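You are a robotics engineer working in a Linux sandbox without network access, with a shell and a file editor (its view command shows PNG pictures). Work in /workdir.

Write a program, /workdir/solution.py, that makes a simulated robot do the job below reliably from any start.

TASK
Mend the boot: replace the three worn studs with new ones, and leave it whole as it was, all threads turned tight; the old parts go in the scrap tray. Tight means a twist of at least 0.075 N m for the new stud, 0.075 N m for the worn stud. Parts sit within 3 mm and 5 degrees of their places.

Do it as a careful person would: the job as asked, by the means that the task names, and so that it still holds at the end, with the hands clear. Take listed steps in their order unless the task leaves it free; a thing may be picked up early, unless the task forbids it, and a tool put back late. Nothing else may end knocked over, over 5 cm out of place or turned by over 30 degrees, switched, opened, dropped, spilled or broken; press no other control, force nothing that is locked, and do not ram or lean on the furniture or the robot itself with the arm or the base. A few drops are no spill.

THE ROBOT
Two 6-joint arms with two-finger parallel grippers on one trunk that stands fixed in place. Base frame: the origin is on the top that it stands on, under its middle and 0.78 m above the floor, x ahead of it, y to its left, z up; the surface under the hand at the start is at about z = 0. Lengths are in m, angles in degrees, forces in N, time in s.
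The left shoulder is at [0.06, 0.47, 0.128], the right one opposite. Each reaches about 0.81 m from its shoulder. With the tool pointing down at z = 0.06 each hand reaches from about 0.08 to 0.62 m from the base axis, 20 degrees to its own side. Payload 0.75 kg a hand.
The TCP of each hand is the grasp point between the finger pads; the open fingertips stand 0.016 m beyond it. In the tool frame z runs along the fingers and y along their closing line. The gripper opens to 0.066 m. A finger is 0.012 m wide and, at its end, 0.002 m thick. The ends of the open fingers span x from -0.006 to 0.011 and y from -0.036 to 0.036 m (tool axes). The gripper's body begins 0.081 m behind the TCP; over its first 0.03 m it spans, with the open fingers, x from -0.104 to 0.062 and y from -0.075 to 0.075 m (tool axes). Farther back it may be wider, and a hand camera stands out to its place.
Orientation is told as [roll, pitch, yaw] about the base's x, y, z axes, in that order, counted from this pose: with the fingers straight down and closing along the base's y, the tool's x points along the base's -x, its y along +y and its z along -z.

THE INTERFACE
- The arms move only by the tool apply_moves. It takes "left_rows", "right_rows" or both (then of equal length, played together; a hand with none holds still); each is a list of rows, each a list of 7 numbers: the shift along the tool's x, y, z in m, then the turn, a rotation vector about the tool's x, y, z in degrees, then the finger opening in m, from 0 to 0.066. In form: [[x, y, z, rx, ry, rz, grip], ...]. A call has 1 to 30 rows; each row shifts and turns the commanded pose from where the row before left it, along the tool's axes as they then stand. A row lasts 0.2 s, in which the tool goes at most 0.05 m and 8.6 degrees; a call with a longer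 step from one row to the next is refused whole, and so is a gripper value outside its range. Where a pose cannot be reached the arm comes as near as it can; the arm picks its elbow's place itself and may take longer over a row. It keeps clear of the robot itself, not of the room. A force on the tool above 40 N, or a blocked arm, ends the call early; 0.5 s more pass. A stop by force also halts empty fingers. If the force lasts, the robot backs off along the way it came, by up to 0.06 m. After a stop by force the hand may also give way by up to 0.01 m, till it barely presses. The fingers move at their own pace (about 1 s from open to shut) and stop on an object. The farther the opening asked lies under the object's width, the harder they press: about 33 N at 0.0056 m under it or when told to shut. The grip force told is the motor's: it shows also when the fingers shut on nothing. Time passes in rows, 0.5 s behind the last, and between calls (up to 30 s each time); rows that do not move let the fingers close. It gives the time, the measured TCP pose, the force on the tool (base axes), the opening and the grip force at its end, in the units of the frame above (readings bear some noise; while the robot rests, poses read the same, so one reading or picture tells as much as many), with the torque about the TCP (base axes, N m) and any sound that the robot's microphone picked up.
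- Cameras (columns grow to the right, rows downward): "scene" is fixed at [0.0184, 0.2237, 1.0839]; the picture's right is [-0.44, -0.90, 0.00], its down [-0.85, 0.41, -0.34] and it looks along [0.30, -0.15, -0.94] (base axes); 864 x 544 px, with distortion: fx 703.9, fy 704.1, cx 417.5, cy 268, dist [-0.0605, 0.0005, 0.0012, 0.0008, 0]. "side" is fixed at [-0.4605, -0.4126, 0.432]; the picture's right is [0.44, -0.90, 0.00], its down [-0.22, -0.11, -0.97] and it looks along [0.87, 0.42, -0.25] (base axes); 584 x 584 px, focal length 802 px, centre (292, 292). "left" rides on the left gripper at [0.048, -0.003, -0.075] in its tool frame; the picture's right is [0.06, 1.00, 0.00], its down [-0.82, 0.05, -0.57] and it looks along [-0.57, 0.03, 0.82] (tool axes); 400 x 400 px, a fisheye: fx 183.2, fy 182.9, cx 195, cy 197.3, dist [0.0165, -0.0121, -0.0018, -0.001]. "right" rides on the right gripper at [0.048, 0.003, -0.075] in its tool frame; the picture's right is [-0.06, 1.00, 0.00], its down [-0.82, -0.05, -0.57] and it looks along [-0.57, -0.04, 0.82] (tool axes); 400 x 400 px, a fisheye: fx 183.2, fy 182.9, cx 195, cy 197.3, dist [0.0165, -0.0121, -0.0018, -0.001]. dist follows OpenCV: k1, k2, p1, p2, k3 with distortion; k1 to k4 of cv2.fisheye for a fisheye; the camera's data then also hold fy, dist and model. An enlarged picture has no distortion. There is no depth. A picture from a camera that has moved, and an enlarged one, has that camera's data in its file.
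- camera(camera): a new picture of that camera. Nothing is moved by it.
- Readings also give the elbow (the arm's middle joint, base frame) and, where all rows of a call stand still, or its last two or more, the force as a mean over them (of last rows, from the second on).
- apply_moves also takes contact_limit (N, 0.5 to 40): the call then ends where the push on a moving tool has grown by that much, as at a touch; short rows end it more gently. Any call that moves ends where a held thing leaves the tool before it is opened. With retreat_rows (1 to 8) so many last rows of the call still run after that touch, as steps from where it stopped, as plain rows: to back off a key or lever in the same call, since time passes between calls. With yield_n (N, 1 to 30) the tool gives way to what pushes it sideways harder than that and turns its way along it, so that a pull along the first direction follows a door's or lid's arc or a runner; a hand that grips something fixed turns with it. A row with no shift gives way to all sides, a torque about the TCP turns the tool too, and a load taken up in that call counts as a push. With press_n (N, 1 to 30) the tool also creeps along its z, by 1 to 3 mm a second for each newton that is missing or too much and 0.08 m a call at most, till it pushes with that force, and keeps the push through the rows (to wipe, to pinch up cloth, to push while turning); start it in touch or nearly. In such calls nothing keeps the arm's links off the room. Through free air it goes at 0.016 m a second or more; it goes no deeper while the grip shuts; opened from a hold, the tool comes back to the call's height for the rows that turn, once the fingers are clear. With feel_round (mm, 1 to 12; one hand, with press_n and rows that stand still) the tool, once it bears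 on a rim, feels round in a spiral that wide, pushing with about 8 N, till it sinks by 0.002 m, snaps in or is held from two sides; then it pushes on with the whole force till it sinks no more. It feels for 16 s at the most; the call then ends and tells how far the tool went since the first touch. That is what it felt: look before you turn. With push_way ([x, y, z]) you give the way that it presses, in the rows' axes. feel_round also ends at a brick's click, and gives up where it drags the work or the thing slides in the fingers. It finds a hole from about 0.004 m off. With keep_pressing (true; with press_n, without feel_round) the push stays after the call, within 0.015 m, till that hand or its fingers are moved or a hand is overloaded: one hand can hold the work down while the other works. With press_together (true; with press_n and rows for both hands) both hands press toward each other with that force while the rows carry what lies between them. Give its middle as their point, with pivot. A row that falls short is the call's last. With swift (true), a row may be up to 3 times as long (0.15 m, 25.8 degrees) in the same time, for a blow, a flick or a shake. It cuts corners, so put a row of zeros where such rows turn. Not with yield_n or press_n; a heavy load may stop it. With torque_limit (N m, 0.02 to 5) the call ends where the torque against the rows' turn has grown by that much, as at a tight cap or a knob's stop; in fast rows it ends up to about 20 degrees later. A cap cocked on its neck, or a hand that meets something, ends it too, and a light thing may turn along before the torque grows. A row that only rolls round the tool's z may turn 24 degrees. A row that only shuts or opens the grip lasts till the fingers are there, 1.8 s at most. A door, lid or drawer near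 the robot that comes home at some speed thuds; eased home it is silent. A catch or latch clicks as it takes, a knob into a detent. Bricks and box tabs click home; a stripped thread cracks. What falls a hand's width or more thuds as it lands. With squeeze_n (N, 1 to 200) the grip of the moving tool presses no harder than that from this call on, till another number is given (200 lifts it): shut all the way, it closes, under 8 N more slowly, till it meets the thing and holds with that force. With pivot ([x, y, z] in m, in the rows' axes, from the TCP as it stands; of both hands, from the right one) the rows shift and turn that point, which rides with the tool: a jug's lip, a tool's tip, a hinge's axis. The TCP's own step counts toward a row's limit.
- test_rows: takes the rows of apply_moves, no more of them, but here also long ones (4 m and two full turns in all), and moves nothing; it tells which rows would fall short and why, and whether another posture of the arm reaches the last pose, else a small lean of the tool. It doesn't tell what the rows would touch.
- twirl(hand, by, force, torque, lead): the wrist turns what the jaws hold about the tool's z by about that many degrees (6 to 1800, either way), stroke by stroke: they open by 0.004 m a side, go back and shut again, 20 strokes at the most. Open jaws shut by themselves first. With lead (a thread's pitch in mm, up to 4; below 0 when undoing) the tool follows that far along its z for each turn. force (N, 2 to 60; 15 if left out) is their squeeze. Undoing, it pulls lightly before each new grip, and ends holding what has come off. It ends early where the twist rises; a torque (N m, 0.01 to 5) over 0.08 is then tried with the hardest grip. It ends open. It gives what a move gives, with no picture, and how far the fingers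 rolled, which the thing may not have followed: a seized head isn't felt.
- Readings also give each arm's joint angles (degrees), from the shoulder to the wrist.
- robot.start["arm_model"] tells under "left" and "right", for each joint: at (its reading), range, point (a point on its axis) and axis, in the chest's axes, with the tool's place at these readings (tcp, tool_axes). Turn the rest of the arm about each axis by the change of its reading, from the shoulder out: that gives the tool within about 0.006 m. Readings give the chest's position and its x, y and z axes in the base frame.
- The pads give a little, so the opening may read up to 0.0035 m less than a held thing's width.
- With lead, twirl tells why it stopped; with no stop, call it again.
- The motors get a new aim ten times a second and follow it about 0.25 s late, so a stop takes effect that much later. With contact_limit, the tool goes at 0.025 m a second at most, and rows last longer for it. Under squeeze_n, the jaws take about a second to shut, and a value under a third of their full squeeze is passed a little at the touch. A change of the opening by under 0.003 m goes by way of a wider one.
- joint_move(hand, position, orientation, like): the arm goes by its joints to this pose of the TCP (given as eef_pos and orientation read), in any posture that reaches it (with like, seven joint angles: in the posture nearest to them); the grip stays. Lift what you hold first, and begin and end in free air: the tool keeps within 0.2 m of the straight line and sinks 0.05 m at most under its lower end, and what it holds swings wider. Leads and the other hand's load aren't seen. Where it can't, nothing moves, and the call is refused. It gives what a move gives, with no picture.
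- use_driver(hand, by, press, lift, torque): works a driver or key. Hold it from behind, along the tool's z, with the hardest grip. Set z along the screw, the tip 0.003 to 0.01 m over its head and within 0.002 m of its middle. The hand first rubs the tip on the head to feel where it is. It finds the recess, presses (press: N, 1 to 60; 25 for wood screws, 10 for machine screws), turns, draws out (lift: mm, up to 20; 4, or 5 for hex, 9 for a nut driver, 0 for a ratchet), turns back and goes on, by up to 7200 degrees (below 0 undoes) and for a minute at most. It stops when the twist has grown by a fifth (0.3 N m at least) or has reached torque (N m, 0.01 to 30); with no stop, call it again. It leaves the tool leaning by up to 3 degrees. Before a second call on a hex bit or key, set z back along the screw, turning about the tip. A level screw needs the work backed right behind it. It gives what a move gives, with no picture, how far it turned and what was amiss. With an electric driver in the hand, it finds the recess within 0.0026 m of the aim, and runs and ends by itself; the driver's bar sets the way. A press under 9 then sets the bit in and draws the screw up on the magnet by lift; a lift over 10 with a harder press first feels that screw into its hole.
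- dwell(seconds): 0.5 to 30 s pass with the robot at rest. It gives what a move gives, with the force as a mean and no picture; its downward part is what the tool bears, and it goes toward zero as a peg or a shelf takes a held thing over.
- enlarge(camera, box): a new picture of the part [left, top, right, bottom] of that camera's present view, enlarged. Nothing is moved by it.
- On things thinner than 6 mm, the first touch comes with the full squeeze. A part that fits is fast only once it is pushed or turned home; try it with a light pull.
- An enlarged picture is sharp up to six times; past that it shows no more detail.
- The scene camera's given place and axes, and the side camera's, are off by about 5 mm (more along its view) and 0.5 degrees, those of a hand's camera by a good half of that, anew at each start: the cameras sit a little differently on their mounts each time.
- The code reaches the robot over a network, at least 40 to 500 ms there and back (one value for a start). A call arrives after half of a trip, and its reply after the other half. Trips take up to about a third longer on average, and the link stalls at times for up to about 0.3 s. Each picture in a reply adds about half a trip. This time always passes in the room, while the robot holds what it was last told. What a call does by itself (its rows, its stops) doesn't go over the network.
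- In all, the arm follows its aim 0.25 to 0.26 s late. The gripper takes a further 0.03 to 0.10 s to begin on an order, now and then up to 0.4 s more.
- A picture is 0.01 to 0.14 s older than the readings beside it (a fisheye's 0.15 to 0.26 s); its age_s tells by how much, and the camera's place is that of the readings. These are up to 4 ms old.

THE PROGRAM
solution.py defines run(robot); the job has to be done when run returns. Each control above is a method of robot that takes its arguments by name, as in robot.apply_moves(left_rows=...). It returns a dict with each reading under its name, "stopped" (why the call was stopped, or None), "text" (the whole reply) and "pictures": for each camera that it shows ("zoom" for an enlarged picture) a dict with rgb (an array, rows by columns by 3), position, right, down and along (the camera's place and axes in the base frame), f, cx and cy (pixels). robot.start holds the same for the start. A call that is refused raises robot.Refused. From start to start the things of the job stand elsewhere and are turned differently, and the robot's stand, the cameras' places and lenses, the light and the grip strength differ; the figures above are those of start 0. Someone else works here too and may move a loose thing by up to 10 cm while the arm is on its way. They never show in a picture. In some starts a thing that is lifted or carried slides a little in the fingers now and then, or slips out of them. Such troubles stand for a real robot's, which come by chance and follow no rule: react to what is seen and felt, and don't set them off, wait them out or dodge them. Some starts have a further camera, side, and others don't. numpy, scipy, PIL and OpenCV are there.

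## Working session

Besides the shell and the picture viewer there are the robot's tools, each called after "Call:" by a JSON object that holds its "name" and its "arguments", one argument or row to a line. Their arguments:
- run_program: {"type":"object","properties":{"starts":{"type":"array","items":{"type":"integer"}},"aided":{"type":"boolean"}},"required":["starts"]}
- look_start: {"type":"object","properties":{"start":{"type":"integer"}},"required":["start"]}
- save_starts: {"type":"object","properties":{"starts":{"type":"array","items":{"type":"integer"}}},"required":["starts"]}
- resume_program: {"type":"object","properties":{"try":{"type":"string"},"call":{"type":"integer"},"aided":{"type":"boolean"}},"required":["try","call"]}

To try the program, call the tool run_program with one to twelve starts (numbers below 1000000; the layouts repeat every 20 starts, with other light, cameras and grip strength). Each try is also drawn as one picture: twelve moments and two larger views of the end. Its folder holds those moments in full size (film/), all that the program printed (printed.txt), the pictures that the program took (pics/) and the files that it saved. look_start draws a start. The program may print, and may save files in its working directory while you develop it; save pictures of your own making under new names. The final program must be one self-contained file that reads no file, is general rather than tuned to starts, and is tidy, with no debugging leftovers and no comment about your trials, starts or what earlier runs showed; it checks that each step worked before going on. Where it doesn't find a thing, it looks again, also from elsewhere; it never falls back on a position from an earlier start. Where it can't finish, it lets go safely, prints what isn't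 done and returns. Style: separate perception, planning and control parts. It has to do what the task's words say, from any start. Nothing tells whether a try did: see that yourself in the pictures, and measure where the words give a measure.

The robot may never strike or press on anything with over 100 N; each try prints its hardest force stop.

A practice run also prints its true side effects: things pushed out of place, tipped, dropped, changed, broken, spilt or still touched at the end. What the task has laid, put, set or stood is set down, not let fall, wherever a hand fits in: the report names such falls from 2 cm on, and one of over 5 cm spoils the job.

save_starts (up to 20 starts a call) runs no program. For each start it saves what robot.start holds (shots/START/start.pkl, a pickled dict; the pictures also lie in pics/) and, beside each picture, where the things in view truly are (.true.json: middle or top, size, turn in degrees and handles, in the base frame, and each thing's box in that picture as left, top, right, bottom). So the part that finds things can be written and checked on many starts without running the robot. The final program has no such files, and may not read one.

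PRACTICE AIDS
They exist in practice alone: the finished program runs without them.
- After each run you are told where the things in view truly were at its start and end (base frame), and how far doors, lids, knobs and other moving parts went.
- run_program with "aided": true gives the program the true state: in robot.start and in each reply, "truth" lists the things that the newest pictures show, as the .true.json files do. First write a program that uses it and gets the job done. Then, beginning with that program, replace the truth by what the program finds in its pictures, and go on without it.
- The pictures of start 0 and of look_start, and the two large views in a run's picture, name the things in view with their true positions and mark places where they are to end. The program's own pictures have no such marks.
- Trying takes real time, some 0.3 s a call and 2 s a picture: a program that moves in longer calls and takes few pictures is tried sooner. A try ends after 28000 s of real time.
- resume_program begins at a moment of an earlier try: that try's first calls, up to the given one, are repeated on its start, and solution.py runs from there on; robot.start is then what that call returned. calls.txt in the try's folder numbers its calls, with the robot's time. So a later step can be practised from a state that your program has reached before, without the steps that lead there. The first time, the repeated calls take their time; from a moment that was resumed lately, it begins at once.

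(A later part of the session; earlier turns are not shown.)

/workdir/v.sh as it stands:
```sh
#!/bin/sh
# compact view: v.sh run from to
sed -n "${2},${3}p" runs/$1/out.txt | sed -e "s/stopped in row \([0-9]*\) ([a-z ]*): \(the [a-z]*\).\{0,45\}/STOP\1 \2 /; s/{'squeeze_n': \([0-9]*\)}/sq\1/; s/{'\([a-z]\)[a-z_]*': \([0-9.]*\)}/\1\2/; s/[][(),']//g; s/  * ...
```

```bash
cd /workdir && cat src/7_*.py src/dev.py
```

```text
# ======================================================================================
# The job
# ======================================================================================

STUD_COUNT = 3
TORQUE = 0.16                   # well over what counts as tight
CLOSE = 0.032                   # height over its goal from which a hand takes its last look
MOST_STROKES = 24               # for one stud; about nine are needed
ROUNDS = 10                     # how often the bench may be looked over afresh
# Where a thread is sought, from its seen place.
THREAD_SEARCH = np.vstack([np.zeros((2, 3)), circle(0.0018, 0, 6)[0]])


@dataclass
class Attempt:
    """A hand's go at a place (None: the tray), with the pose that it looked from."""
    hand: Hand
    place: Place
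    view: Pose


class Job:
    def __init__(self, robot):
        self.troubles = (Trouble, robot.Refused)
        self.survey = Survey(robot.start)
        self.eyes = Eyes(robot, self.survey)
        self.hands = [Hand(robot, side, self.survey) for side in SIDES]
        self.fitted, self.scrapped, self.seen = [], 0, []
        self.attempt, self.failed = None, []

    # ---- The whole

    def run(self):
        for _ in range(ROUNDS):
            try:
                self.look_over_bench()
                if not self.do_next_step():
                    break
                while self.do_next_step():
                    pass
            except self.troubles as trouble:
                print("Looking over the bench again:", trouble)
                say("TROUBLE", trouble)  #DEV
                if self.attempt:
                    self.failed.append(self.attempt)
                self.attempt = None
                self.for_each_hand(self.back_off)
        self.for_each_hand(self.let_go)
        self.for_each_hand(self.park)
        print("Not done: " + "; ".join(self.left_undone()) if self.left_undone() else "The boot is mended.")
        say("RESULT", self.left_undone())  #DEV

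    def left_undone(self):
        confirmed = sum(place in self.seen for place in self.fitted)
        counts = {"new studs are not in the boot and tight": STUD_COUNT - len(self.fitted),
                  "tightened studs were not seen in place afterwards": len(self.fitted) - confirmed,
                  "worn studs are not in the tray": STUD_COUNT - self.scrapped}
        return [f"{count} {text}" for text, count in counts.items() if count > 0]

    def for_each_hand(self, action):
        for hand in self.hands:
            try:
                action(hand)
            except self.troubles as trouble:
                print(f"With the {hand.side} hand:", trouble)

    def back_off(self, hand):
        hand.aim = hand.joints
        if hand.holding and not hand.load:
            hand.open(ASIDE)
        hand.rise(self.travel_height)

    def let_go(self, hand):
        """Set down what a hand still carries: a worn stud in the tray, a new one where it came from."""
        if hand.load and hand.load.kind == "worn":
            self.set_down(hand, self.eyes.outline("tray").middle)
        elif hand.load:
            self.set_down(hand, self.survey.seat(hand.load.source))

    def park(self, hand):
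        point = level(hand.chain.shoulder + [0.24, 0, 0], 0.315)
        if norm(hand.pinch - point) > 0.04:
            hand.travel(hand.reach.stance(point), 0.27)

    @property
    def travel_height(self):
        known = any(look.side and look.bearings for look in self.survey.looks)
        return self.survey.height(True) + (HOVER if known else 1.5 * HOVER)

    # ---- Choosing what to do

    @property
    def waiting(self):
        """The places of the boot that still need a new stud."""
        return self.eyes.those("socket", True) + self.eyes.those("worn", True)

    def look_over_bench(self):
        """Map the bench by the scene camera; if something is missing, also by the hands' cameras."""
        for hand in self.hands:
            self.park(hand)
        self.seen = self.eyes.map_bench()
        for hand, twist in itertools.product(self.hands, (0, 90)):
            begun = sum(place.begun for place in self.eyes.those("new", True))
            spares = len(self.eyes.those("new", False)) + sum(bool(h.load) and h.load.kind == "new" for h in self.hands)
            if len(self.eyes.things) == len(THINGS) and len(self.waiting) + begun + len(self.fitted) >= STUD_COUNT \
                    and spares >= len(self.waiting) and all(place in self.seen for place in self.fitted):
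                return
            self.clear_way_for(hand)
            middle = self.eyes.outline("sole").middle if "sole" in self.eyes.things else BENCH
            hand.travel(hand.reach.stance(level(middle - 0.12 * hand.reach.outward(middle), 0.28), twist), 0.27)
            self.seen += self.eyes.map_bench(hand)

    def clear_way_for(self, hand):
        for other in self.hands:
            if other is not hand:
                self.park(other)

    def setbacks(self, hand, place):
        """A cost that grows with each failure of this hand at this place."""
        return 5 * sum(failed.hand is hand and failed.place is place for failed in self.failed)

    def cost(self, hand, place):
        return effort(hand.reach, self.survey.seat(place)) + self.setbacks(hand, place)

    def do_next_step(self):
        """Do what is due; gives whether there was anything."""
        carrier = next((hand for hand in self.hands if hand.load), None)
        sockets = self.eyes.those("socket", True)
        loose = [place for place in self.eyes.those("new", True) if place.begun]
        spares = self.eyes.those("new", False)
        if carrier and carrier.load.kind == "worn":
            self.scrap(carrier)
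        elif carrier and sockets:
            self.put_in(carrier, sockets[0])
        elif loose:
            hand = min(self.hands, key=lambda hand: self.cost(hand, loose[0]))
            self.take_hold_on_boot(hand, loose[0])
            self.screw_home(hand, loose[0])
        elif sockets and spares:
            self.fetch(*self.choose_spare(sockets[0], spares), sockets[0])
        elif self.waiting and spares:
            self.take_out(*self.choose_worn())
        else:
            return False
        return True

    def choose_worn(self):
        """The hand and the worn stud to take out next: one that is begun, else the easiest."""
        boot, tray = self.eyes.boot, self.eyes.outline("tray")
        to_tray = {hand: plan_drop(hand.reach, boot, tray.middle)[0] for hand in self.hands}
        return min(itertools.product(self.hands, self.waiting),
                   key=lambda step: (not step[1].begun, to_tray[step[0]] + self.cost(*step)))

    def choose_spare(self, socket, spares):
        """The hand and the spare for a socket, such that the other places are well served too."""
        survey, boot = self.survey, self.eyes.boot
        places = [socket] + [place for place in self.waiting if place is not socket][:len(spares) - 1]
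        costs = {(hand, place, spare): self.cost(hand, place) + self.setbacks(hand, spare)
                 + plan_pick(hand.reach, boot, survey.stud_pose(spare), survey.seat(place))[0]
                 for hand, place, spare in itertools.product(self.hands, places, spares)}
        plans = [list(zip(hands, places, order)) for order in itertools.permutations(spares, len(places))
                 for hands in itertools.product(self.hands, repeat=len(places))]
        hand, _, spare = min(plans, key=lambda plan: sum(costs[step] for step in plan))[0]
        return hand, spare

    # ---- Getting to a stud

    def choose_view(self, hand, place, poses, worth):
        """The pose to look from: one of much worth, but not one from which an attempt has failed."""
        def rating(pose):
            repeats = sum(norm(pose.p - failed.view.p) < 0.06 and norm(turn_vector(pose.R @ failed.view.R.T)) < 45
                          for failed in self.failed)
            return worth(pose) - 3 * repeats - crowding(boot, pose) - abs(hand.reach.twist_of(pose) - hand.wrist) / 400
        boot = self.eyes.boot
        self.attempt = Attempt(hand, place, max(poses, key=rating))
        return self.attempt.view

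    def view_of_place(self, hand, place, poses):
        def worth(pose):
            seen = self.eyes.visible(hand, pose)
            return sum(1 if other.on_boot == place.on_boot else 0.2 for other in seen) + 5 * (place in seen)
        return self.choose_view(hand, place, poses, worth)

    def view_of_tray(self, hand):
        def worth(pose):
            return 2 * sum(self.eyes.sees(hand, pose, corner) for corner in tray.corners) - lean_of(pose) / 20 \
                - 5 * norm(pinch_of(pose) - above)
        tray = self.eyes.outline("tray")
        above = level(tray.middle, self.travel_height)
        return self.choose_view(hand, None, [hand.reach.stance(above - back * hand.reach.outward(above), twist)
                                             for back in (0, 0.05, 0.1) for twist in TWISTS], worth)

    def hover(self, hand, place):
        """Bring a hand over a place, and have it find its bearings from there."""
        self.clear_way_for(hand)
        point = level(self.survey.seat(place), self.travel_height)
        poses = [hand.reach.stance(point, twist) for twist in TWISTS]
        hand.travel(self.view_of_place(hand, place, poses), point[2])
        if not hand.load:
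            hand.open(WIDE)
        self.eyes.look(hand, place, 2)
        if hand.side not in self.eyes.calibrated and not hand.load:
            self.eyes.calibrate(hand)

    def grip_point(self, place):
        return self.survey.seat(place) + PINCH_HEIGHT * UP + 0.6 * place.rise

    def look_closely(self, hand, place, pose):
        hand.travel(pose, 0)
        if place not in self.eyes.look(hand, place, 3):
            raise Trouble("a stud is not where it was")

    def take_hold(self, hand, grip):
        above = hand.reach.raised(grip, 0.010)
        hand.open(ASIDE)
        hand.go(above, 0.015)
        hand.settle(above, 0.002, 0.004)
        hand.headroom = 0.0
        hand.grip(grip, HARDEST)
        self.survey.board_was_touched()

    def take_hold_on_boot(self, hand, place):
        def grip(twist):
            flat = hand.reach.heading(self.grip_point(place)) - place.yaw - FLATS_TURN
            return hand.reach.stance(self.grip_point(place), twist + wrap(flat - twist, 60))
        self.hover(hand, place)
        poses = [hand.reach.raised(grip(twist), CLOSE) for twist in (-30, 30, 90)]
        self.look_closely(hand, place, self.view_of_place(hand, place, poses))
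        self.take_hold(hand, grip(hand.twist))

    def note_turn(self, hand, place, angle):
        place.slack -= angle
        place.yaw = (hand.reach.heading(hand.pinch) - hand.twist - FLATS_TURN) % 60
        log("slack", place.slack)  #DEV

    # ---- Out with the old

    def take_out(self, hand, place):
        say("=== take out", hand.side, self.survey.seat(place) / MM)  #DEV
        self.take_hold_on_boot(hand, place)
        place.begun = True
        self.unscrew(hand, place)

    def unscrew(self, hand, place):
        """Undo a stud that the hand holds, till it comes away."""
        self.note_turn(hand, place, hand.roll(-60, rate=8)[0])
        while place.slack < THREAD - 60 or not hand.comes_away():
            if place.slack > 1.7 * THREAD:
                raise Trouble("a stud does not come off")
            hand.regrip(-1, self.grip_point(place))
            stroke = hand.wrist + STROKE_END
            if -100 < THREAD - place.slack - stroke < 150:      # never let go where the thread is about to end
                stroke = max(60, THREAD - place.slack - 150)
            self.note_turn(hand, place, hand.roll(-stroke)[0])
        hand.load = Load(place.kind, hand.pose.inverse() @ self.survey.stud_pose(place).shifted(0.004 * UP), place)
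        place.kind, place.slack = "socket", THREAD

    def scrap(self, hand):
        say("=== scrap", hand.side)  #DEV
        self.clear_way_for(hand)
        hand.travel(self.view_of_tray(hand), self.travel_height)
        boot, spots = self.eyes.boot, self.eyes.tray_spots(hand)
        if not spots:
            raise Trouble("the tray is not where it was")
        spot, _ = max(spots, key=lambda spot: 400 * min(spot[1], 0.022) - 30 * norm(spot[0] - hand.chain.shoulder)
                      + 100 * min(-boot.sole.depth_of(spot[0])[0], 0.07))
        self.set_down(hand, spot, self.eyes.over_tray)
        self.scrapped += 1

    def set_down(self, hand, spot, check=None):
        z = self.travel_height
        goal = plan_drop(hand.reach, self.eyes.boot, level(spot, self.survey.height(False) + 0.016))[1]
        hand.travel(hand.reach.above(goal, z), z)
        hand.go(goal, 0.02)
        hand.settle(goal, 0.003, 0.008)
        if check and not check(hand):
            raise Trouble("the tray is not where it was")
        if not hand.touch_down(spot, 0.04, 0.002):
            raise Trouble("there was nothing to set a stud down on")
        hand.load = None
        hand.open(AJAR)
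        hand.rise(z)

    # ---- In with the new

    def fetch(self, hand, spare, socket):
        def grip():
            return plan_pick(hand.reach, self.eyes.boot, self.survey.stud_pose(spare), self.survey.seat(socket))[1]
        say("=== fetch", hand.side, self.survey.seat(spare) / MM)  #DEV
        self.hover(hand, spare)
        self.look_closely(hand, spare, hand.reach.raised(grip(), 0.04))
        self.take_hold(hand, grip())
        hand.load = Load("new", hand.pose.inverse() @ self.survey.stud_pose(spare), spare)
        spare.kind = None
        hand.nudge(0.009 * UP)

    def put_in(self, hand, place):
        say("=== put in", hand.side, self.survey.seat(place) / MM)  #DEV
        self.hover(hand, place)
        self.eyes.check_load(hand)
        if not any(self.start_thread(hand, place, offset) for offset in THREAD_SEARCH):
            raise Trouble("a new stud does not catch its thread")
        hand.load, place.kind = None, "new"
        self.screw_home(hand, place)

    def start_thread(self, hand, place, offset):
        """Set the carried stud on a socket and give it a quarter turn; gives whether its thread has caught."""
        def mouth():
            return self.survey.seat(place) + offset

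        def tip():
            return hand.load.pose @ (-SHANK_LENGTH * MM * UP)
        above = hand.reach.raised(plan_entry(hand.reach, hand.load.pose, mouth() + SHANK_LENGTH * MM * UP), 0.024)
        hand.travel(above, pinch_of(above)[2])
        self.eyes.look(hand, place, 3)
        self.eyes.check_load(hand)
        axes = plan_entry(hand.reach, hand.load.pose, mouth() + SHANK_LENGTH * MM * UP).R
        hand.go(Pose(mouth() - axes @ tip() + 0.007 * UP, axes), 0.01)
        for _ in range(5):
            goal = Pose(mouth() - axes @ tip(), axes)
            hand.settle(goal.shifted(0.003 * UP), 0.0008, 0.002)
            if not hand.touch_down(hand.pinch + mouth() - hand.pose @ tip(), 0.009):
                return False
            log("touched", (hand.pose @ tip() - mouth()) / MM)  #DEV
            self.eyes.deepen_load(hand, (hand.pose @ tip() - mouth())[2] + FLEX)
            log("at mouth", (hand.pose @ tip() - mouth()) / MM, turn_between(UP, (hand.pose @ hand.load.pose).R[:, 2]))  #DEV
            if norm((hand.pose @ tip() - mouth())[:2]) < 0.0012:
                break
            hand.nudge(0.003 * UP)
        self.survey.board_was_touched()
        place.slack = THREAD
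        self.note_turn(hand, place, hand.roll(90, rate=8)[0])
        return not hand.comes_away()

    def screw_home(self, hand, place):
        """Screw in a stud that the hand holds, and tighten it."""
        hand.regrip(1, self.grip_point(place))
        if not any(self.tightening_stroke(hand, place) for _ in range(MOST_STROKES)):
            raise Trouble("a new stud does not become tight")
        if place.slack > THREAD / 2:
            self.unscrew(hand, place)
            raise Trouble("a new stud jammed in its thread")
        hand.open(ASIDE)
        place.slack, place.begun = 0.0, False
        self.fitted.append(place)

    def tightening_stroke(self, hand, place):
        """Turn a stud in, slowly where its seat is near; gives whether it is tight."""
        if hand.wrist > STROKE_END - 45:
            hand.regrip(1, self.grip_point(place))
        fast = min(place.slack - 70, STROKE_END - hand.wrist)
        if fast > 20:
            turned, stopped = hand.roll(fast, torque_limit=0.07)
        else:
            turned, stopped = hand.roll(min(120, STROKE_END - 10 - hand.wrist), rate=8, torque_limit=0.05)
        self.note_turn(hand, place, turned)
        if not stopped:
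            return False
        if not hand.on_flats:           # the twist may be that of a finger on the boss
            log("headroom", hand.headroom / MM, hand.width / MM)  #DEV
            hand.headroom += 0.0015
            hand.regrip(1, self.grip_point(place))
            return False
        turned, tight = hand.tighten(TORQUE)
        self.note_turn(hand, place, turned)
        log("tight", tight, turned)  #DEV
        return tight


def run(robot):
    robot = Counted(robot)  #DEV
    job = Job(robot)  #DEV
    try:  #DEV
        return job.run()  #DEV
    finally:  #DEV
        finish(job)  #DEV
    Job(robot).run()
import pickle, os
np.set_printoptions(precision=1, suppress=True, linewidth=200)
DBG = []
def say(*a):
    with open('out.txt', 'a') as f: f.write(' '.join(('%.3g' % x) if isinstance(x, float) else str(x) for x in a) + '\n')
def debug_patch(patch, u, text):
    im = patch.rgb; k = 300 / im.shape[0]; im = cv2.resize(im, (300, 300), interpolation=cv2.INTER_CUBIC)
    for q in u: cv2.circle(im, tuple(int(v) for v in np.round(((q + patch.half + .5) * k - .5) * 16)), 10, (0, 255, 0), -1, cv2.LINE_AA, 4)
    cv2.putText(im, text, (2, 16), 0, .55, (255, 255, 0)); DBG.append(im)
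    del DBG[:-400]
def sheet(name, ims=None, cols=8, sz=190):
    from PIL import Image
    ims = DBG if ims is None else ims
    W = Image.new('RGB', (cols * sz, max(1, (len(ims) + cols - 1) // cols) * sz))
    for i, im in enumerate(ims): W.paste(Image.fromarray(im).resize((sz, sz), Image.LANCZOS), ((i % cols) * sz, (i // cols) * sz))
    W.save(name)
def near(r, p, rad=.03):
    return [(t['name'][:4], t['centre'], t['yaw'], t['tilt']) for t in r.get('truth', []) if 'stud' in t['name'] and np.linalg.norm(np.array(t['centre'][:2]) - p[:2]) < rad]
def log(*a): say('   ', *a)
def log_call(h, n, options):
    r = h.reading; P = h.pose
    say('  #%d t%.0f %s n%d' % (CALLS[0], r['t'], h.side[0], n), options or '', pinch_of(P) / MM, 'lean %.1f w%.0f el%.0f g%.1f' % (lean_of(P), h.wrist, h.joints[2], h.width / MM),
        'F', np.array(r[h.side + '_contact_force']), 'Tz %.2f' % h.torque, (r['stopped'] or '')[:70], near(r, pinch_of(P), .015) if h.opening == 0 else '', ' '.join(l for l in r['text'].split('\n') if 'sound' in l.lower() or 'hear' in l.lower()))
CALLS = [0]
class Counted:
    def __init__(s, robot): s.__dict__['r'] = robot; setup_faults(robot)
    def __getattr__(s, k):
        v = getattr(s.r, k)
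        if k in ('apply_moves', 'camera', 'enlarge', 'dwell', 'twirl', 'joint_move'):
            def f(**kw):
                CALLS[0] += 1; r = v(**kw); watch(r); return inject(k, kw, r)
            return f
        return v
def truth_seat(h_or_r, p):
    best = None
    for t in TRUTH.values():
        q = np.array(t['centre']) - [0, 0, .007 if t['name'].startswith('new') else .004]
        if best is None or norm((q - p)[:2]) < norm((best - p)[:2]): best = q
    return best
TRUTH = {}
def log_map(e):
    for t in e.robot.start.get('truth', []):
        if 'stud' in t['name']: TRUTH[len(TRUTH)] = t
    for p in e.places:
        s = e.survey.seat(p); say('  place', p.kind, p.on_boot, s / MM, 'yaw %.0f' % p.yaw, (s - truth_seat(None, s)) / MM if TRUTH else '')
def log_look(e, hand, look):
    S = e.survey; cam = S.camera(look); out = []
    for p, b in look.bearings.items():
        ray, d, _, _ = S.sight_line(look, cam, p, b.mark)
        out.append('%d%s%s:%.1f%s' % (e.places.index(p), p.kind[0] if p.kind else '-', 'Z' if b.distance else '', norm(cam[0].R @ b.ray - ray) * d / MM, '/%.1f' % ((b.distance - d) / MM) if b.distance else ''))
    say('  LOOK', hand.side, 'vis', [e.places.index(p) for p in e.visible(hand, hand.pose)], ' '.join(out), 'own', S.value[look.own] * [1e3, 1e3, 1e3, 1, 1, 1], 'lev %.1f %.1f' % (S.height(True) / MM, S.height(False) / MM), 'brd', S.value[S.board] * [1e3, 1e3, 1])
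def finish(job):
    for cam in ('scene', 'left', 'right'): job.eyes.robot.camera(camera=cam)
    sheet('sheet.png')
    pickle.dump(job.survey, open('survey.pkl', 'wb')) if False else None

LAST = {}
def watch(r):
    tools = [np.array(r[s + '_eef_pos']) for s in SIDES if s + '_eef_pos' in r]
    for t in r.get('truth', []):
        if 'centre' not in t: continue
        c = np.array(t['centre']); name = t['name']
        if 'stud' in name:
            if tools and min(norm(c - p) for p in tools) < .05: continue
            old = LAST.setdefault(name, [])
            if CALLS[0] > 12 and all(norm(c - o) > .004 for o in old): say('  MOVED', name, c / MM, t['yaw'], t['tilt'], '#%d' % CALLS[0])
            if all(norm(c - o) > .002 for o in old): old.append(c)
        elif name in ('scrap tray', 'iron last', 'black football boot'):
            if name in LAST and (norm(c - LAST[name][0]) > .0025 or abs(wrap(t['yaw'] - LAST[name][1])) > 1.5):
                say('  MOVED', name, (c - LAST[name][0]) / MM, t['yaw'], '#%d' % CALLS[0]); del LAST[name]
            LAST.setdefault(name, (c, t['yaw']))


# ---- fault injection (dev only)
FAULT_SETS = [("stops", "board", "tray")]
STATE = {}
def setup_faults(robot):
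    seed = int(abs(robot.start['pictures']['scene']['position'][0]) * 1e4) + int(abs(robot.start['left_eef_pos'][0]) * 1e4)
    STATE.update(rng=np.random.default_rng(seed), stops=0, scenes=0)
    STATE['faults'] = FAULT_SETS[seed % len(FAULT_SETS)]
    say('FAULT', STATE['faults'])
def inject(k, kw, r):
    F, rng = STATE['faults'], STATE['rng']
    if k == 'apply_moves' and 'stops' in F and STATE['stops'] < 5 and 'torque_limit' not in kw and CALLS[0] > 10 and rng.random() < 1 / 85:
        STATE['stops'] += 1; r = dict(r, stopped='faked stop')
    if k in ('camera', 'enlarge') and kw['camera'] == 'scene':
        STATE['scenes'] += k == 'camera'
        pics = {n: dict(p) for n, p in r['pictures'].items()}; r = dict(r, pictures=pics)
        for p in pics.values():
            if 'blind' in F: p['rgb'] = p['rgb'] * 0
            if 'board' in F and STATE['scenes'] == 1:
                if 'shift' not in STATE:
                    a = rng.uniform(0, 6.28); STATE['shift'] = rng.uniform(.02, .1) * np.array([np.cos(a), np.sin(a), 0]); say('FAULT shift', STATE['shift'] / MM)
                p['position'] = list(np.array(p['position']) + STATE['shift'])
    return r
_scrap = Job.scrap
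def scrap(self, hand):
    if 'tray' in STATE['faults'] and not STATE.get('tray'):
        a = STATE['rng'].uniform(0, 6.28); d = .09 * np.array([np.cos(a), np.sin(a), 0]); STATE['tray'] = 1; say('FAULT tray', d / MM)
        b, look, old = self.eyes.things['tray']; self.eyes.things['tray'] = (Blob(b.outline + d, b.corners + d), look, old)
    _scrap(self, hand)
Job.scrap = scrap
```

```bash
cd /workdir && grep -n -E "FAULT|TROUBLE|===|LOOK|place |RESULT|MOVED|finger" runs/025_start418/out.txt | cut -c1-230 | head -130
```

```text
1:FAULT ('stops', 'board', 'tray')
5:FAULT shift [41.3 20.6  0. ]
6:  place worn True [452.8  34.  131.6] yaw 31 [38.8 25.  -9.4]
7:  place new True [388.3  34.1 131.6] yaw 29 [-25.7  25.1  -9.4]
8:  place worn True [390.4 -26.  131.6] yaw 28 [-21.6  25.   -9.4]
9:  place new True [443.3 160.4 131.6] yaw 29 [38.3 25.4 -9.4]
10:  place new True [450.4 -26.2 131.6] yaw 31 [38.4 24.8 -9.4]
11:  place worn True [398.1 160.6 131.6] yaw 28 [-6.9 25.6 -9.4]
12:  place new False [293.6 162.2  25.9] yaw 30 [38.6 19.2  0.9]
13:  place new False [293.7 208.9  25.9] yaw 30 [38.7 18.9  0.9]
14:  place new False [293.6 115.5  25.9] yaw 30 [38.6 19.5  0.9]
15:=== take out left [398.1 160.6 131.6]
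21:  LOOK left vis [0, 3, 5, 6, 7, 8] 7n:0.4 8n:0.4 6n:0.1 0w:0.5 5wZ:0.0/1.2 3n:0.1 4nZ:0.1/0.7 1n:0.3 own [ 0.  0. -0. -0.  0. -0.] lev 138.9 20.9 brd [-0. -0.  0.]
22:    finger 0.9065709 [-3.3  1.4 -1.1]
23:    finger 0.9221424 [-2.7  2.4 -2.5]
30:  LOOK left vis [1, 3, 5, 6, 7, 8] 5wZ:0.0/0.8 8n:0.2 6n:0.1 7nZ:0.0/-0.4 2wZ:0.0/0.0 3n:0.5 1n:0.3 own [ 0.   0.1 -0.1  0.  -0.   0.1] lev 137.5 21.4 brd [-0. -0.  0.]
78:TROUBLE the left hand met something
79:  MOVED worn stud [359. 135. 149.] -81 0 #45
87:  place worn True [390.4   2.4 137.8] yaw 32 [-23.6  -6.6  -3.2]
88:  place new True [326.5   1.9 137.8] yaw 29 [-23.5  -7.1  -3.2]
89:  place worn True [329.1 -57.8 137.8] yaw 30 [-22.9  -6.8  -3.2]
90:  place new True [379.1 127.8 137.8] yaw 29 [19.1 -7.2 -3.2]
91:  place new True [388.8 -56.8 137.8] yaw 30 [-23.2  -5.8  -3.2]
92:  place worn True [334.1 127.5 137.8] yaw 10 [-25.9  -7.5  -3.2]
93:  place new False [229.5 134.7  21.8] yaw 31 [-25.5  -8.3  -3.2]
94:  place new False [228.6 181.9  21.8] yaw 31 [-26.4  -8.1  -3.2]
95:  place new False [230.2  87.8  21.8] yaw 30 [-24.8  -8.2  -3.2]
96:=== take out left [334.1 127.5 137.8]
101:  LOOK left vis [0, 1, 2, 3, 4, 5, 6, 7, 8]  own [0. 0. 0. 0. 0. 0.] lev 137.8 21.8 brd [-41.3 -20.6  -0. ]
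102:TROUBLE the studs are not where they were
108:  place worn True [390.5   2.7 138. ] yaw 32 [-23.5  -6.3  -3. ]
109:  place new True [326.6   2.2 138. ] yaw 29 [-23.4  -6.8  -3. ]
110:  place worn True [329.2 -57.5 138. ] yaw 31 [-22.8  -6.5  -3. ]
111:  place new True [379.2 128.1 138. ] yaw 28 [19.2 -6.9 -3. ]
112:  place new True [388.9 -56.7 138. ] yaw 29 [-23.1  -5.7  -3. ]
113:  place worn True [334.1 127.8 138. ] yaw 11 [-25.9  -7.2  -3. ]
114:  place new False [229.5 134.9  22.1] yaw 31 [-25.5  -8.1  -2.9]
115:  place new False [228.7 182.1  22.1] yaw 31 [-26.3  -7.9  -2.9]
116:  place new False [230.2  88.   22.1] yaw 30 [-24.8  -8.   -2.9]
117:=== take out left [334.1 127.8 138. ]
121:  LOOK left vis [0, 2, 3, 4, 5, 7]  own [0. 0. 0. 0. 0. 0.] lev 138.0 22.1 brd [-41.3 -20.6   0. ]
122:TROUBLE the studs are not where they were
128:  place worn True [390.5   3.  138.1] yaw 31 [-23.5  -6.   -2.9]
129:  place new True [326.7   2.5 138.1] yaw 30 [-23.3  -6.5  -2.9]
130:  place worn True [329.4 -57.2 138.1] yaw 29 [-22.6  -6.2  -2.9]
131:  place new True [379.3 128.3 138.1] yaw 30 [19.3 -6.7 -2.9]
132:  place new True [389.  -56.5 138.1] yaw 28 [-23.   -5.5  -2.9]
133:  place worn True [334.3 128.  138.1] yaw 10 [-25.7  -7.   -2.9]
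134:  place new False [229.7 135.2  22.3] yaw 31 [-25.3  -7.8  -2.7]
135:  place new False [228.9 182.3  22.3] yaw 31 [-26.1  -7.7  -2.7]
136:  place new False [230.4  88.3  22.3] yaw 30 [-24.6  -7.7  -2.7]
137:=== take out left [334.3 128.  138.1]
141:  LOOK left vis [0, 1, 2, 4, 5, 6, 7, 8]  own [0. 0. 0. 0. 0. 0.] lev 138.1 22.3 brd [-41.2 -20.6  -0. ]
142:TROUBLE the studs are not where they were
148:  place worn True [390.4   3.2 138.2] yaw 32 [-23.6  -5.8  -2.8]
149:  place new True [326.6   2.7 138.2] yaw 30 [-23.4  -6.3  -2.8]
150:  place worn True [329.3 -57.  138.2] yaw 29 [-22.7  -6.   -2.8]
151:  place new True [379.2 128.6 138.2] yaw 29 [19.2 -6.4 -2.8]
152:  place new True [389.  -56.4 138.2] yaw 29 [-23.   -5.4  -2.8]
153:  place worn True [334.2 128.2 138.2] yaw 10 [-25.8  -6.8  -2.8]
154:  place new False [229.6 135.4  22.4] yaw 31 [-25.4  -7.6  -2.6]
155:  place new False [228.8 182.5  22.4] yaw 31 [-26.2  -7.5  -2.6]
156:  place new False [230.3  88.5  22.4] yaw 31 [-24.7  -7.5  -2.6]
157:=== take out left [334.2 128.2 138.2]
161:  LOOK left vis [1, 3, 4, 5, 6, 7, 8]  own [0. 0. 0. 0. 0. 0.] lev 138.2 22.4 brd [-41.3 -20.6  -0. ]
162:TROUBLE the studs are not where they were
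168:  place worn True [390.4   3.3 138.2] yaw 32 [-23.6  -5.7  -2.8]
169:  place new True [326.5   2.8 138.2] yaw 30 [-23.5  -6.2  -2.8]
170:  place worn True [329.3 -56.9 138.2] yaw 29 [-22.7  -5.9  -2.8]
171:  place new True [379.2 128.7 138.2] yaw 29 [19.2 -6.3 -2.8]
172:  place new True [388.9 -56.3 138.2] yaw 31 [-23.1  -5.3  -2.8]
173:  place worn True [334.3 128.3 138.2] yaw 11 [-25.7  -6.7  -2.8]
174:  place new False [229.6 135.5  22.5] yaw 31 [-25.4  -7.5  -2.5]
175:  place new False [228.8 182.6  22.5] yaw 31 [-26.2  -7.4  -2.5]
176:  place new False [230.2  88.6  22.5] yaw 30 [-24.8  -7.4  -2.5]
177:=== take out left [334.3 128.3 138.2]
181:  LOOK left vis [0, 3, 5, 6, 7, 8]  own [0. 0. 0. 0. 0. 0.] lev 138.2 22.5 brd [-41.3 -20.6  -0. ]
182:TROUBLE the studs are not where they were
188:  place worn True [390.4   3.4 138.3] yaw 32 [-23.6  -5.6  -2.7]
189:  place new True [326.5   2.8 138.3] yaw 30 [-23.5  -6.2  -2.7]
190:  place worn True [329.3 -56.9 138.3] yaw 29 [-22.7  -5.9  -2.7]
191:  place new True [379.1 128.7 138.3] yaw 29 [19.1 -6.3 -2.7]
192:  place new True [388.9 -56.3 138.3] yaw 31 [-23.1  -5.3  -2.7]
193:  place worn True [334.2 128.4 138.3] yaw 10 [-25.8  -6.6  -2.7]
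194:  place new False [229.5 135.6  22.5] yaw 31 [-25.5  -7.4  -2.5]
195:  place new False [228.8 182.6  22.5] yaw 31 [-26.2  -7.4  -2.5]
196:  place new False [230.2  88.7  22.5] yaw 30 [-24.8  -7.3  -2.5]
197:=== take out left [334.2 128.4 138.3]
201:  LOOK left vis [0, 3, 4, 5, 7]  own [0. 0. 0. 0. 0. 0.] lev 138.3 22.5 brd [-41.3 -20.6  -0. ]
202:TROUBLE the studs are not where they were
208:  place worn True [390.4   3.5 138.3] yaw 32 [-23.6  -5.5  -2.7]
209:  place new True [326.5   2.9 138.3] yaw 30 [-23.5  -6.1  -2.7]
210:  place worn True [329.3 -56.8 138.3] yaw 30 [-22.7  -5.8  -2.7]
211:  place new True [379.1 128.8 138.3] yaw 29 [19.1 -6.2 -2.7]
212:  place new True [388.9 -56.2 138.3] yaw 29 [-23.1  -5.2  -2.7]
213:  place worn True [334.2 128.5 138.3] yaw 11 [-25.8  -6.5  -2.7]
214:  place new False [229.5 135.6  22.6] yaw 31 [-25.5  -7.4  -2.4]
215:  place new False [228.8 182.7  22.6] yaw 31 [-26.2  -7.3  -2.4]
216:  place new False [230.2  88.7  22.6] yaw 31 [-24.8  -7.3  -2.4]
217:=== take out right [334.2 128.5 138.3]
223:  LOOK right vis [3, 5, 6, 8] 8nZ:0.0/0.0 6n:0.3 5wZ:0.0/0.4 3n:0.2 own [-0. -0. -0.  0. -0. -0.] lev 137.2 21.5 brd [-41.2 -20.6  -0. ]
224:    finger 0.7205132 [-2.8  5.4  1.1]
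225:    finger 0.8776734 [-0.6  5.3 -2.3]
232:  LOOK right vis [3, 5, 6, 7] 3nZ:0.0/-0.4 6nZ:0.1/-1.5 7n:1.0 5wZ:0.0/0.3 own [-0.1  0.  -0.2  0.  -0.1  0.1] lev 138.4 22.4 brd [-41.2 -20.6  -0. ]
276:TROUBLE a stud slipped out of the fingers
284:  place worn True [399.5  14.1 138.5] yaw 33 [-14.5   5.1  -2.5]
285:  place new True [335.5  13.  138.5] yaw 30 [-14.5   4.   -2.5]
286:  place worn True [338.6 -46.7 138.5] yaw 29 [-13.4   4.3  -2.5]
287:  place new True [387.5 139.7 138.5] yaw 29 [-17.5   4.7  -2.5]
288:  place new True [398.3 -45.8 138.5] yaw 29 [-13.7   5.2  -2.5]
289:  place worn True [342.6 139.  138.5] yaw 27 [-17.4   4.   -2.5]
290:  place new False [238.3 145.4  22.5] yaw 31 [-16.7   2.4  -2.5]
291:  place new False [237.5 192.5  22.5] yaw 32 [-17.5   2.5  -2.5]
292:  place new False [239.4  98.5  22.5] yaw 31 [-15.6   2.5  -2.5]
293:=== take out left [342.6 139.  138.5]
297:  LOOK left vis [0, 1, 2, 4, 5, 6, 7, 8]  own [0. 0. 0. 0. 0. 0.] lev 138.5 22.5 brd [-41.3 -20.6  -0. ]
298:TROUBLE the studs are not where they were
304:  place worn True [399.4  14.1 138.5] yaw 33 [-14.6   5.1  -2.5]
305:  place new True [335.4  13.  138.5] yaw 30 [-14.6   4.   -2.5]
306:  place worn True [338.6 -46.7 138.5] yaw 30 [-13.4   4.3  -2.5]
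307:  place new True [387.4 139.7 138.5] yaw 29 [-17.6   4.7  -2.5]
308:  place new True [398.3 -45.8 138.5] yaw 29 [-13.7   5.2  -2.5]
309:  place worn True [342.6 139.  138.5] yaw 27 [-17.4   4.   -2.5]
310:  place new False [238.3 145.4  22.5] yaw 31 [-16.7   2.4  -2.5]
311:  place new False [237.5 192.5  22.5] yaw 31 [-17.5   2.5  -2.5]
312:  place new False [239.4  98.5  22.5] yaw 31 [-15.6   2.5  -2.5]
313:=== take out left [342.6 139.  138.5]
317:  LOOK left vis [1, 3, 4, 5, 6, 7, 8]  own [0. 0. 0. 0. 0. 0.] lev 138.5 22.5 brd [-41.3 -20.6  -0. ]
318:TROUBLE the studs are not where they were
324:RESULT ['3 new studs are not in the boot and tight', '3 worn studs are not in the tray']
```

```bash
cd /workdir && sh v.sh 025_start418 217 280 | cut -c1-170; grep -n -E "FAULT|TROUBLE|===|RESULT" runs/025_start410/out.txt
```

```text
=== take out right 334.2 128.5 138.3
 #107 t215 r n3 301.1 -469.7 309.8 L0.7 w-60 el91 g65.9 F 3.1 0.5 3.9 Tz -0.01 
 #108 t221 r n28 332.4 128.9 192.1 L35.6 w-60 el42 g65.9 F -2. -5.9 -2.5 Tz 0.02 
 aim 0.3 1.27 0.07 -0.75 0.54 -0.08 1 1 -1 -1 1 0
 close-up 5 worn 0.649 True -0.139
 close-up 8 new 0.688 False 0.546
 LOOK right vis 3 5 6 8 8nZ:0.0/0.0 6n:0.3 5wZ:0.0/0.4 3n:0.2 own -0. -0. -0. 0. -0. -0. lev 137.2 21.5 brd -41.2 -20.6 -0. 
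 finger 0.7205132 -2.8 5.4 1.1
 finger 0.8776734 -0.6 5.3 -2.3
 #114 t224 r n2 314.4 134.5 183.8 L35.2 w-36 el42 g65.9 F 2.1 3.7 0.9 Tz 0.01 
 #115 t226 r n5 344.6 136.1 173.8 L36.2 w-38 el39 g65.9 F 2.8 6.1 2.1 Tz -0.02 
 aim -0.19 0.26 -0.05 -0.11 -0.03 0.12 -1 1 -1 1 -1 0
 close-up 5 worn 0.566 True 0.0549
 close-up 6 new 0.618 False -0.725
 close-up 3 new 0.65 False 1.45
 LOOK right vis 3 5 6 7 3nZ:0.0/-0.4 6nZ:0.1/-1.5 7n:1.0 5wZ:0.0/0.3 own -0.1 0. -0.2 0. -0.1 0.1 lev 138.4 22.4 brd -41.2 -20.6 -0. 
 #120 t229 r n1 344.5 138. 173.1 L36.5 w-38 el39 g33.2 F 1.5 4.3 0.6 Tz 0.05 
 #121 t230 r n6 341.4 139. 158.8 L35.0 w-38 el39 g33.2 F -6.2 -9.9 -3.9 Tz 0.02 
 aim 0.16 -0.32 0.1 0.03 0.23 0.09 1 1 1 1 1 0
 settle 0 1.2 0. -2.8 0.105
 #122 t232 r n6 344.3 137.9 140.6 L33.6 w-38 el40 g33.2 F 2.3 4. 0.2 Tz 0.01 
 aim -0.23 0.3 0.38 -0.01 -0.27 -0.02 -1 1 1 -1 -1 0
 #123 t234 r n5 342.2 139.4 148.6 L34.0 w-38 el39 g33.2 F -4.5 -8.7 -3.5 Tz 0.07 
 aim 0.03 -0.01 -0.39 -0.06 0.22 0.28 0 0 -1 1 1 0
 #124 t235 r n4 342.8 140.2 147.5 L34.3 w-39 el39 g33.2 F 3.6 7.1 2.9 Tz 0.03 
 aim 0.03 -0.01 -0.15 0.17 -0.17 -0.43 0 0 1 -1 -1 0
 settle 2 -0.1 -1.1 -1.6 0.594
 #125 t236 r n1 sq200 342. 140.1 146.9 L34.1 w-38 el39 g17.6 F -2.2 -2.2 -0.3 Tz -0.04 
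 gripped 0.973 17.6
 #126 t239 r n8 341.3 140. 146.5 L34.0 w-98 el39 g18.2 F 0.9 1.5 1.7 Tz -0.08 
 slack 1.6e+03
 #127 t240 r n1 342. 139.9 146.8 L34.1 w-98 el39 g33.4 F 2.2 4.7 1.9 Tz 0.03 
 #128 t243 r n11 341.4 140.4 148.4 L34.2 w141 el39 g33.4 F -0.6 0.1 0.7 Tz 0.05 
 #129 t244 r n4 341.7 138.8 145.1 L33.8 w143 el39 g33.4 F -3.4 -6.5 -2.3 Tz -0.07 
 aim 0.13 -0.11 0.09 0.14 0.05 0.44 0 0 1 -1 0 0
 settle 1 0.9 0.2 0.9 0.487
 #130 t246 r n1 sq20 342.4 139.2 143.8 L33.8 w143 el40 g17.5 F -3.5 -6.5 -0.5 Tz -0.05 
 gripped -2.22 17.5
 #131 t249 r n13 342.5 140.8 145.6 L34.4 w-150 el40 g17.6 F -1.7 -2.7 -7.4 Tz 0.01 
 slack 1.89e+03
 #132 t250 r n1 342. 140.2 143.3 L33.9 w-150 el39 g32.9 F 4.5 7.9 1.9 Tz -0.07 
 #133 t253 r n14 343. 139. 141.9 L33.7 w149 el40 g32.9 F 1.5 3. 0.2 Tz 0.02 
 #134 t255 r n4 343.3 138.7 145.9 L33.7 w150 el39 g32.9 F 3.3 5.9 2. Tz -0.03 
 aim 0.03 0.09 0.15 -0.16 -0.06 0.43 0 0 -1 0 1 0
 settle 1 -0.6 0.3 0.6 0.446
 #135 t256 r n1 sq20 342.1 139.1 146.2 L33.8 w150 el39 g17.3 F 0.1 -0.3 1.3 Tz -0.05 
 gripped -0.38 17.3
 #136 t259 r n6 343.5 140.7 148.3 L34.6 w32 el39 g17.5 F 1. 3.1 -1.9 Tz -0.08 
 slack 2.01e+03
 #137 t260 r n1 342.5 138.6 147.1 L33.9 w32 el39 g32.9 F -2. -2. -2.4 Tz -0.00 
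 #138 t261 r n6 342.7 138.9 149.7 L34.1 w151 el39 g32.9 F -1.6 -3.5 -0.6 Tz -0.00 
 #139 t263 r n4 343.3 139.5 143.1 L34.1 w152 el40 g32.9 F 2. 4.5 1.7 Tz -0.02 
 aim 0.13 -0.11 0.66 -0.16 -0.84 0.1 0 0 1 0 -1 0
 #140 t264 r n4 342.7 138.7 147.2 L33.9 w152 el39 g32.9 F 3.9 6.6 2.5 Tz 0.01 
 aim 0.13 -0.11 -0.16 -0.16 0.25 0.0 0 0 -1 0 1 0
 settle 2 -0.1 0.3 -0.5 0.16
 #141 t266 r n1 sq20 342.2 138.5 147.4 L33.8 w152 el39 g17.3 F -3.4 -8.3 -0.7 Tz 0.03 
 gripped 0.62 17.3
 #142 t269 r n14 337.4 140.9 158.3 L34.7 w-91 el39 g0.1 F 3.6 2.8 1.4 Tz 0.02 STOP13 the held 
TROUBLE a stud slipped out of the fingers
 #143 t271 r n9 335.6 141.6 206.2 L39.7 w-91 el38 g0.1 F 2.2 6.3 2.2 Tz 0.02 
 aim 0.11 0.47 -0.77 0.19 0.73 0.08 0 -1 -1 0 -1 0
 #144 t274 r n9 334.2 142.2 265.8 L47.7 w-91 el40 g0.1 F 5. 10.4 4.1 Tz -0.05 
 aim 0.02 0.13 0.53 0.44 -0.13 -0.13 0 -1 -1 1 -1 0
1:FAULT ('stops', 'board', 'tray')
8:FAULT shift [87.4 34.8  0. ]
18:=== take out right [435.8 -65.7 129.3]
23:TROUBLE the studs are not where they were
38:=== take out right [ 348.4 -100.4  129.3]
131:FAULT tray [57.8 69.   0. ]
132:=== scrap right
185:=== fetch right [255.6  42.2  26.3]
212:=== put in right [ 353.5 -104.3  140.2]
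259:TROUBLE the right hand met something
277:=== put in right [ 350.8 -105.1  140.5]
437:TROUBLE the right hand met something
497:=== take out right [413.4 -45.6 140.2]
591:=== scrap right
644:=== fetch right [254.6  88.5  24.8]
670:=== put in right [413.6 -46.3 140.5]
809:TROUBLE the right hand met something
911:=== take out left [359.3  79.5 140.8]
969:TROUBLE the left hand met something
987:=== take out left [356.5  82.2 139.5]
1058:=== scrap left
1118:=== fetch left [251.7 137.5  23.8]
1144:=== put in left [354.4  84.5 140.3]
1152:TROUBLE the studs are not where they were
1168:=== put in left [353.9  83.6 140.4]
1266:TROUBLE the left hand met something
1346:RESULT []
```

```bash
cd /workdir && sh v.sh 025_start410 1118 1185 | cut -c1-190; ls runs/025_start410 runs/025_start410/pics | head -30; ls runs/025_start410/pics | wc -l
```

```text
=== fetch left 251.7 137.5 23.8
 #583 t1037 l n3 251.4 -111.1 205.6 L26.6 w99 el45 g25.7 F 1.9 -3.4 1.7 Tz -0.03 
 #584 t1040 l n13 250.4 139. 213.1 L1.1 w98 el87 g25.7 F -0.4 0. -0.3 Tz 0.00 
 aim -0.21 -1.04 0.77 0.5 -0.67 0.32 -1 -1 1 -1 1 0
 #585 t1042 l n1 250.7 139.1 213.1 L1.1 w98 el87 g65.4 F 0. 1.9 -0.2 Tz -0.02 
 close-up 8 new 0.747 False 3.79
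 close-up 5 socket 0.657 False 0.0416
 LOOK left vis 1 4 5 8 8nZ:0.1/5.0 5sZ:0.1/4.8 own -0.1 -0. -0.1 0. -0. -0.1 lev 139.3 23.8 brd -86.7 -35.9 -0.4
 #589 t1046 l n10 249.8 138.9 209.3 L0.9 w-115 el87 g65.4 F 1. -1.8 0.5 Tz 0.02 
 #590 t1049 l n10 250.8 137.2 64.7 L0.4 w-116 el106 g65.4 F -1.3 1.9 -0.7 Tz -0.04 
 aim 0.21 0.18 0.23 0.3 -0.11 0.05 0 1 1 -1 -1 0
 close-up 8 new 0.751 False -5.73
 LOOK left vis 8 8nZ:0.0/0.3 own 0.3 0. 0. 0. -0.1 -0. lev 140.3 24.8 brd -87.8 -35.8 -0.1
 #593 t1052 l n1 251.2 136.9 66.8 L0.3 w-116 el106 g33.5 F 0.6 -2.1 -0.2 Tz 0.04 
 #594 t1054 l n6 247.4 137.6 38. L0.2 w-110 el109 g33.5 F 0.1 0.7 -1.9 Tz -0.04 
 aim 0.24 0.06 0.02 0.13 -0.11 -0.2 1 1 1 -1 -1 0
 settle 0 1.5 0.8 0.2 0.335
 #595 t1056 l n6 250.4 136.7 27.5 L0.2 w-110 el110 g33.5 F 2.3 -3.4 -1. Tz -0.02 
 aim -0.1 0.29 -0.3 0.03 -0.11 -0.23 -1 1 1 -1 -1 0
 #596 t1058 l n4 248.8 139. 27.7 L0.5 w-110 el110 g33.5 F 0.3 -0.9 -1. Tz 0.03 
 aim -0.03 -0.01 -0.09 0.01 0.06 0.09 0 0 0 0 1 0
 settle 1 0.1 -0.6 0.5 0.548
 #597 t1059 l n1 sq200 249. 139.2 27.9 L0.6 w-111 el110 g15.3 F 0.8 -2.1 -0.3 Tz 0.01 new 0.254 0.139 0.032 179.0 0 
 gripped -0.383 15.3
 #598 t1060 l n6 248.7 140.4 36. L2.2 w-111 el108 g15.3 F 0.7 -2.4 -1.3 Tz 0.01 new 0.254 0.141 0.041 179.0 1 
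 aim 0.07 -0.01 0.36 0.03 -0.07 -0.3 0 0 -1 -1 1 0
=== put in left 354.4 84.5 140.3
 #599 t1065 l n18 248.2 142.7 214. L1.7 w-111 el85 g15.3 F -0.9 2. -1. Tz -0.03 new 0.252 0.141 0.218 179.0 1 
 aim -0.13 -0.71 0.16 0.07 0.05 0.08 0 -1 -1 0 1 0
 #600 t1068 l n11 247.9 141.6 214.1 L1.5 w128 el85 g15.3 F 0.6 -0.1 1. Tz 0.01 new 0.253 0.141 0.218 -60.0 2 
 #601 t1070 l n8 357.3 83.3 206.8 L0.5 w128 el52 g15.3 F 4.8 -4.1 3.5 Tz 0.00 new 0.363 0.083 0.212 -53.0 1 
 aim -0.26 0.92 -1.0 0.33 0.43 -0.26 -1 1 -1 1 1 0
 MOVED new stud 363. 83. 212. -53 1 #602
 LOOK left vis 0 2 3 4 5 3n:1.9 5s:1.5 own 0. 0. 0. 0. 0. 0. lev 140.3 24.8 brd -87.8 -35.8 -0.1
TROUBLE the studs are not where they were
 #603 t1073 l n10 355.5 83.8 271.5 L6.4 w129 el43 g15.3 F -3.5 4.5 -4.9 Tz 0.02 new 0.36 0.083 0.277 -53.0 6 
 aim 0.14 -0.43 0.44 -0.01 -0.19 -0.1 0 -1 -1 1 1 0
 #604 t1075 l n6 356.1 84. 271.9 L6.4 w9 el43 g15.3 F 0.7 -0.2 1.2 Tz 0.01 new 0.359 0.084 0.277 67.0 6 
 #605 t1080 l n19 295.7 473.9 316.1 L1.1 w9 el91 g15.3 F -1.4 1.5 -1.6 Tz 0.01 new 0.292 0.469 0.322 120.0 1 
 aim -1.72 -0.93 0.58 1.05 0.08 -0.98 -1 -1 -1 -1 1 0
 MOVED new stud 292. 469. 322. 120 1 #606
 place new True 406.8 -103.2 140.4 yaw 30 -5.2 -2.2 -0.6
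 place new True 344.4 -42.9 140.4 yaw 31 -5.6 -1.9 -0.6
 place new True 408.7 -43. 140.4 yaw 41 -5.3 -2. -0.6
 place new True 399. 83.5 140.4 yaw 29 -6. -1.5 -0.6
 place new True 346.4 -103.3 140.4 yaw 56 -5.6 -2.3 -0.6
 place socket True 353.9 83.6 140.4 yaw 15 -6.1 -1.4 -0.6
 place None False 248.9 91.1 24.8 yaw 29 -6.1 -1.9 -0.2
 place None False 248.9 44. 24.8 yaw 30 -6.1 -2. -0.2
 place None False 248.7 138.3 24.8 yaw 28 -6.3 -1.7 -0.2
=== put in left 353.9 83.6 140.4
 #609 t1087 l n6 296. 472.1 316. L1.2 w128 el92 g15.3 F 1.2 1.5 0.9 Tz 0.01 new 0.294 0.468 0.321 1.0 1 
 #610 t1092 l n20 352. 80.4 202.4 L1.2 w128 el52 g15.3 F 3.6 -4.2 1.8 Tz -0.02 new 0.358 0.08 0.208 -53.0 2 
 aim 0.55 1.09 -0.29 -0.5 0.31 0.13 1 1 -1 -1 1 0
 MOVED new stud 358. 80. 208. -53 2 #611
 close-up 5 socket 0.713 False 0.0285
 close-up 1 new 0.614 False -1.21
 LOOK left vis 0 2 3 4 5 3n:0.4 5sZ:0.1/1.5 1nZ:0.1/0.4 own 0.1 0.2 0.2 0.1 -0. 0.1 lev 140.0 24.3 brd -89.1 -36. -0.5
 held 0.548 0.5 0. 18.3 1. 1.8 -0. guess 0.7 -0.3 18.1 0.5 0.3 -0. 
 #615 t1098 l n12 352.3 80.2 201.7 L1.2 w-146 el52 g15.3 F 5.6 -6.5 3.6 Tz 0.03 new 0.357 0.078 0.207 -139.0 1 
 #616 t1100 l n5 353.1 83.2 172.7 L2.0 w-147 el59 g15.3 F 0. 0.6 -0.5 Tz -0.02 new 0.358 0.081 0.178 -138.0 1 
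 aim 0.22 -0.09 0.4 -0.03 -0.39 0.14 -1 -1 1 1 -1 0
 MOVED new stud 358. 81. 178. -138 1 #617
 close-up 3 new 0.689 False 0.0699
 LOOK left vis 3 3nZ:0.0/0.0 own 0.2 0. 0. 0. -0.1 -0. lev 139.9 24.2 brd -89.2 -36.1 -0.5
 held 0.552 0.6 -0. 18.1 1.7 1.5 -0. guess 0.5 0. 18.3 1. 1.8 -0. 
 #620 t1104 l n5 354.4 83.8 155.3 L2.2 w-146 el62 g15.3 F 1.5 -2.5 0.3 Tz -0.00 new 0.359 0.082 0.161 -138.0 1 
 aim 0.01 -0.06 -0.04 -0.01 -0.09 -0.11 -1 -1 1 1 -1 0
runs/025_start410:
calls.txt
film
film.png
out.txt
pics
printed.txt
sheet.png
solution.py

runs/025_start410/pics:
000_left.json
000_left.png
000_right.json
000_right.png
000_scene.json
000_scene.png
000_side.json
000_side.png
007_scene.json
007_scene.png
008_zoom.json
008_zoom.png
009_zoom.json
009_zoom.png
013_right.json
013_right.png
019_scene.json
019_scene.png
020_zoom.json
300
```

```bash
cd /workdir && for r in runs/02[2-5]_start*; do echo -n "$r: "; grep -E "^TROUBLE" $r/out.txt | sort | uniq -c | tr '\n' ';'; echo; done; cat dev/summ.py
```

```text
runs/022_start210: 
runs/022_start216: 
runs/022_start219: 
runs/022_start233:       1 TROUBLE the left hand met something;
runs/023_start301: 
runs/023_start302: 
runs/023_start303: 
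runs/023_start304: 
runs/023_start305: 
runs/023_start306: 
runs/023_start307: 
runs/023_start308: 
runs/024_start400:       1 TROUBLE a stud slipped out of the fingers;
runs/024_start409: 
runs/024_start410:      10 TROUBLE the tray is not where it was;
runs/024_start411: 
runs/024_start412: 
runs/024_start413: 
runs/024_start414: 
runs/024_start415: 
runs/024_start417: 
runs/024_start418: 
runs/025_start400:       2 TROUBLE the left hand met something;      3 TROUBLE the right hand met something;      1 TROUBLE the studs are not where they were;
runs/025_start410:       2 TROUBLE the left hand met something;      3 TROUBLE the right hand met something;      2 TROUBLE the studs are not where they were;
runs/025_start418:       1 TROUBLE a stud slipped out of the fingers;      1 TROUBLE the left hand met something;      8 TROUBLE the studs are not where they were;
runs/025_start516:       4 TROUBLE the left hand met something;      1 TROUBLE the studs are not where they were;
runs/025_start519:       5 TROUBLE the left hand met something;      1 TROUBLE the studs are not where they were;
import sys,re
d=sys.argv[1]; out=[d.split('/')[1]]; pulls=[]
num=lambda l:[float(x) for x in re.findall(r'-?\d+\.?\d*(?:e[-+]\d+)?',l)]
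for l in open(d+'/out.txt'):
    w=l.split()
    if not w: continue
    if w[0]=='===': out.append({'take':'\n  T','scrap':'S','fetch':'F','put':'P'}.get(w[1],w[1])+('l' if 'left' in l else 'r'))
    elif w[0]=='held': n=num(l); out.append('h%.2f/%.0f'%(n[0],n[3]))
    elif w[0]=='touched': n=num(l); out.append('t%.1f,%.1f'%((n[0]**2+n[1]**2)**.5,n[2]))
    elif w[0]=='tight': out.append('tight' if 'True' in l else 'LOOSE')
    elif w[0]=='headroom': out.append('HEAD%s/%s'%(w[1],w[2]))
    elif w[0]=='pull' and float(w[1])>.6: out.append('p%.0f'%float(w[1]))
    elif w[0] in('TROUBLE','RESULT','FAULT') or (w[0]=='MOVED' and 'stud' not in l): out.append('<'+' '.join(w)+'>')
    elif 'thud' in l or 'crack' in l: out.append('<SOUND>')
print(' '.join(out))
```

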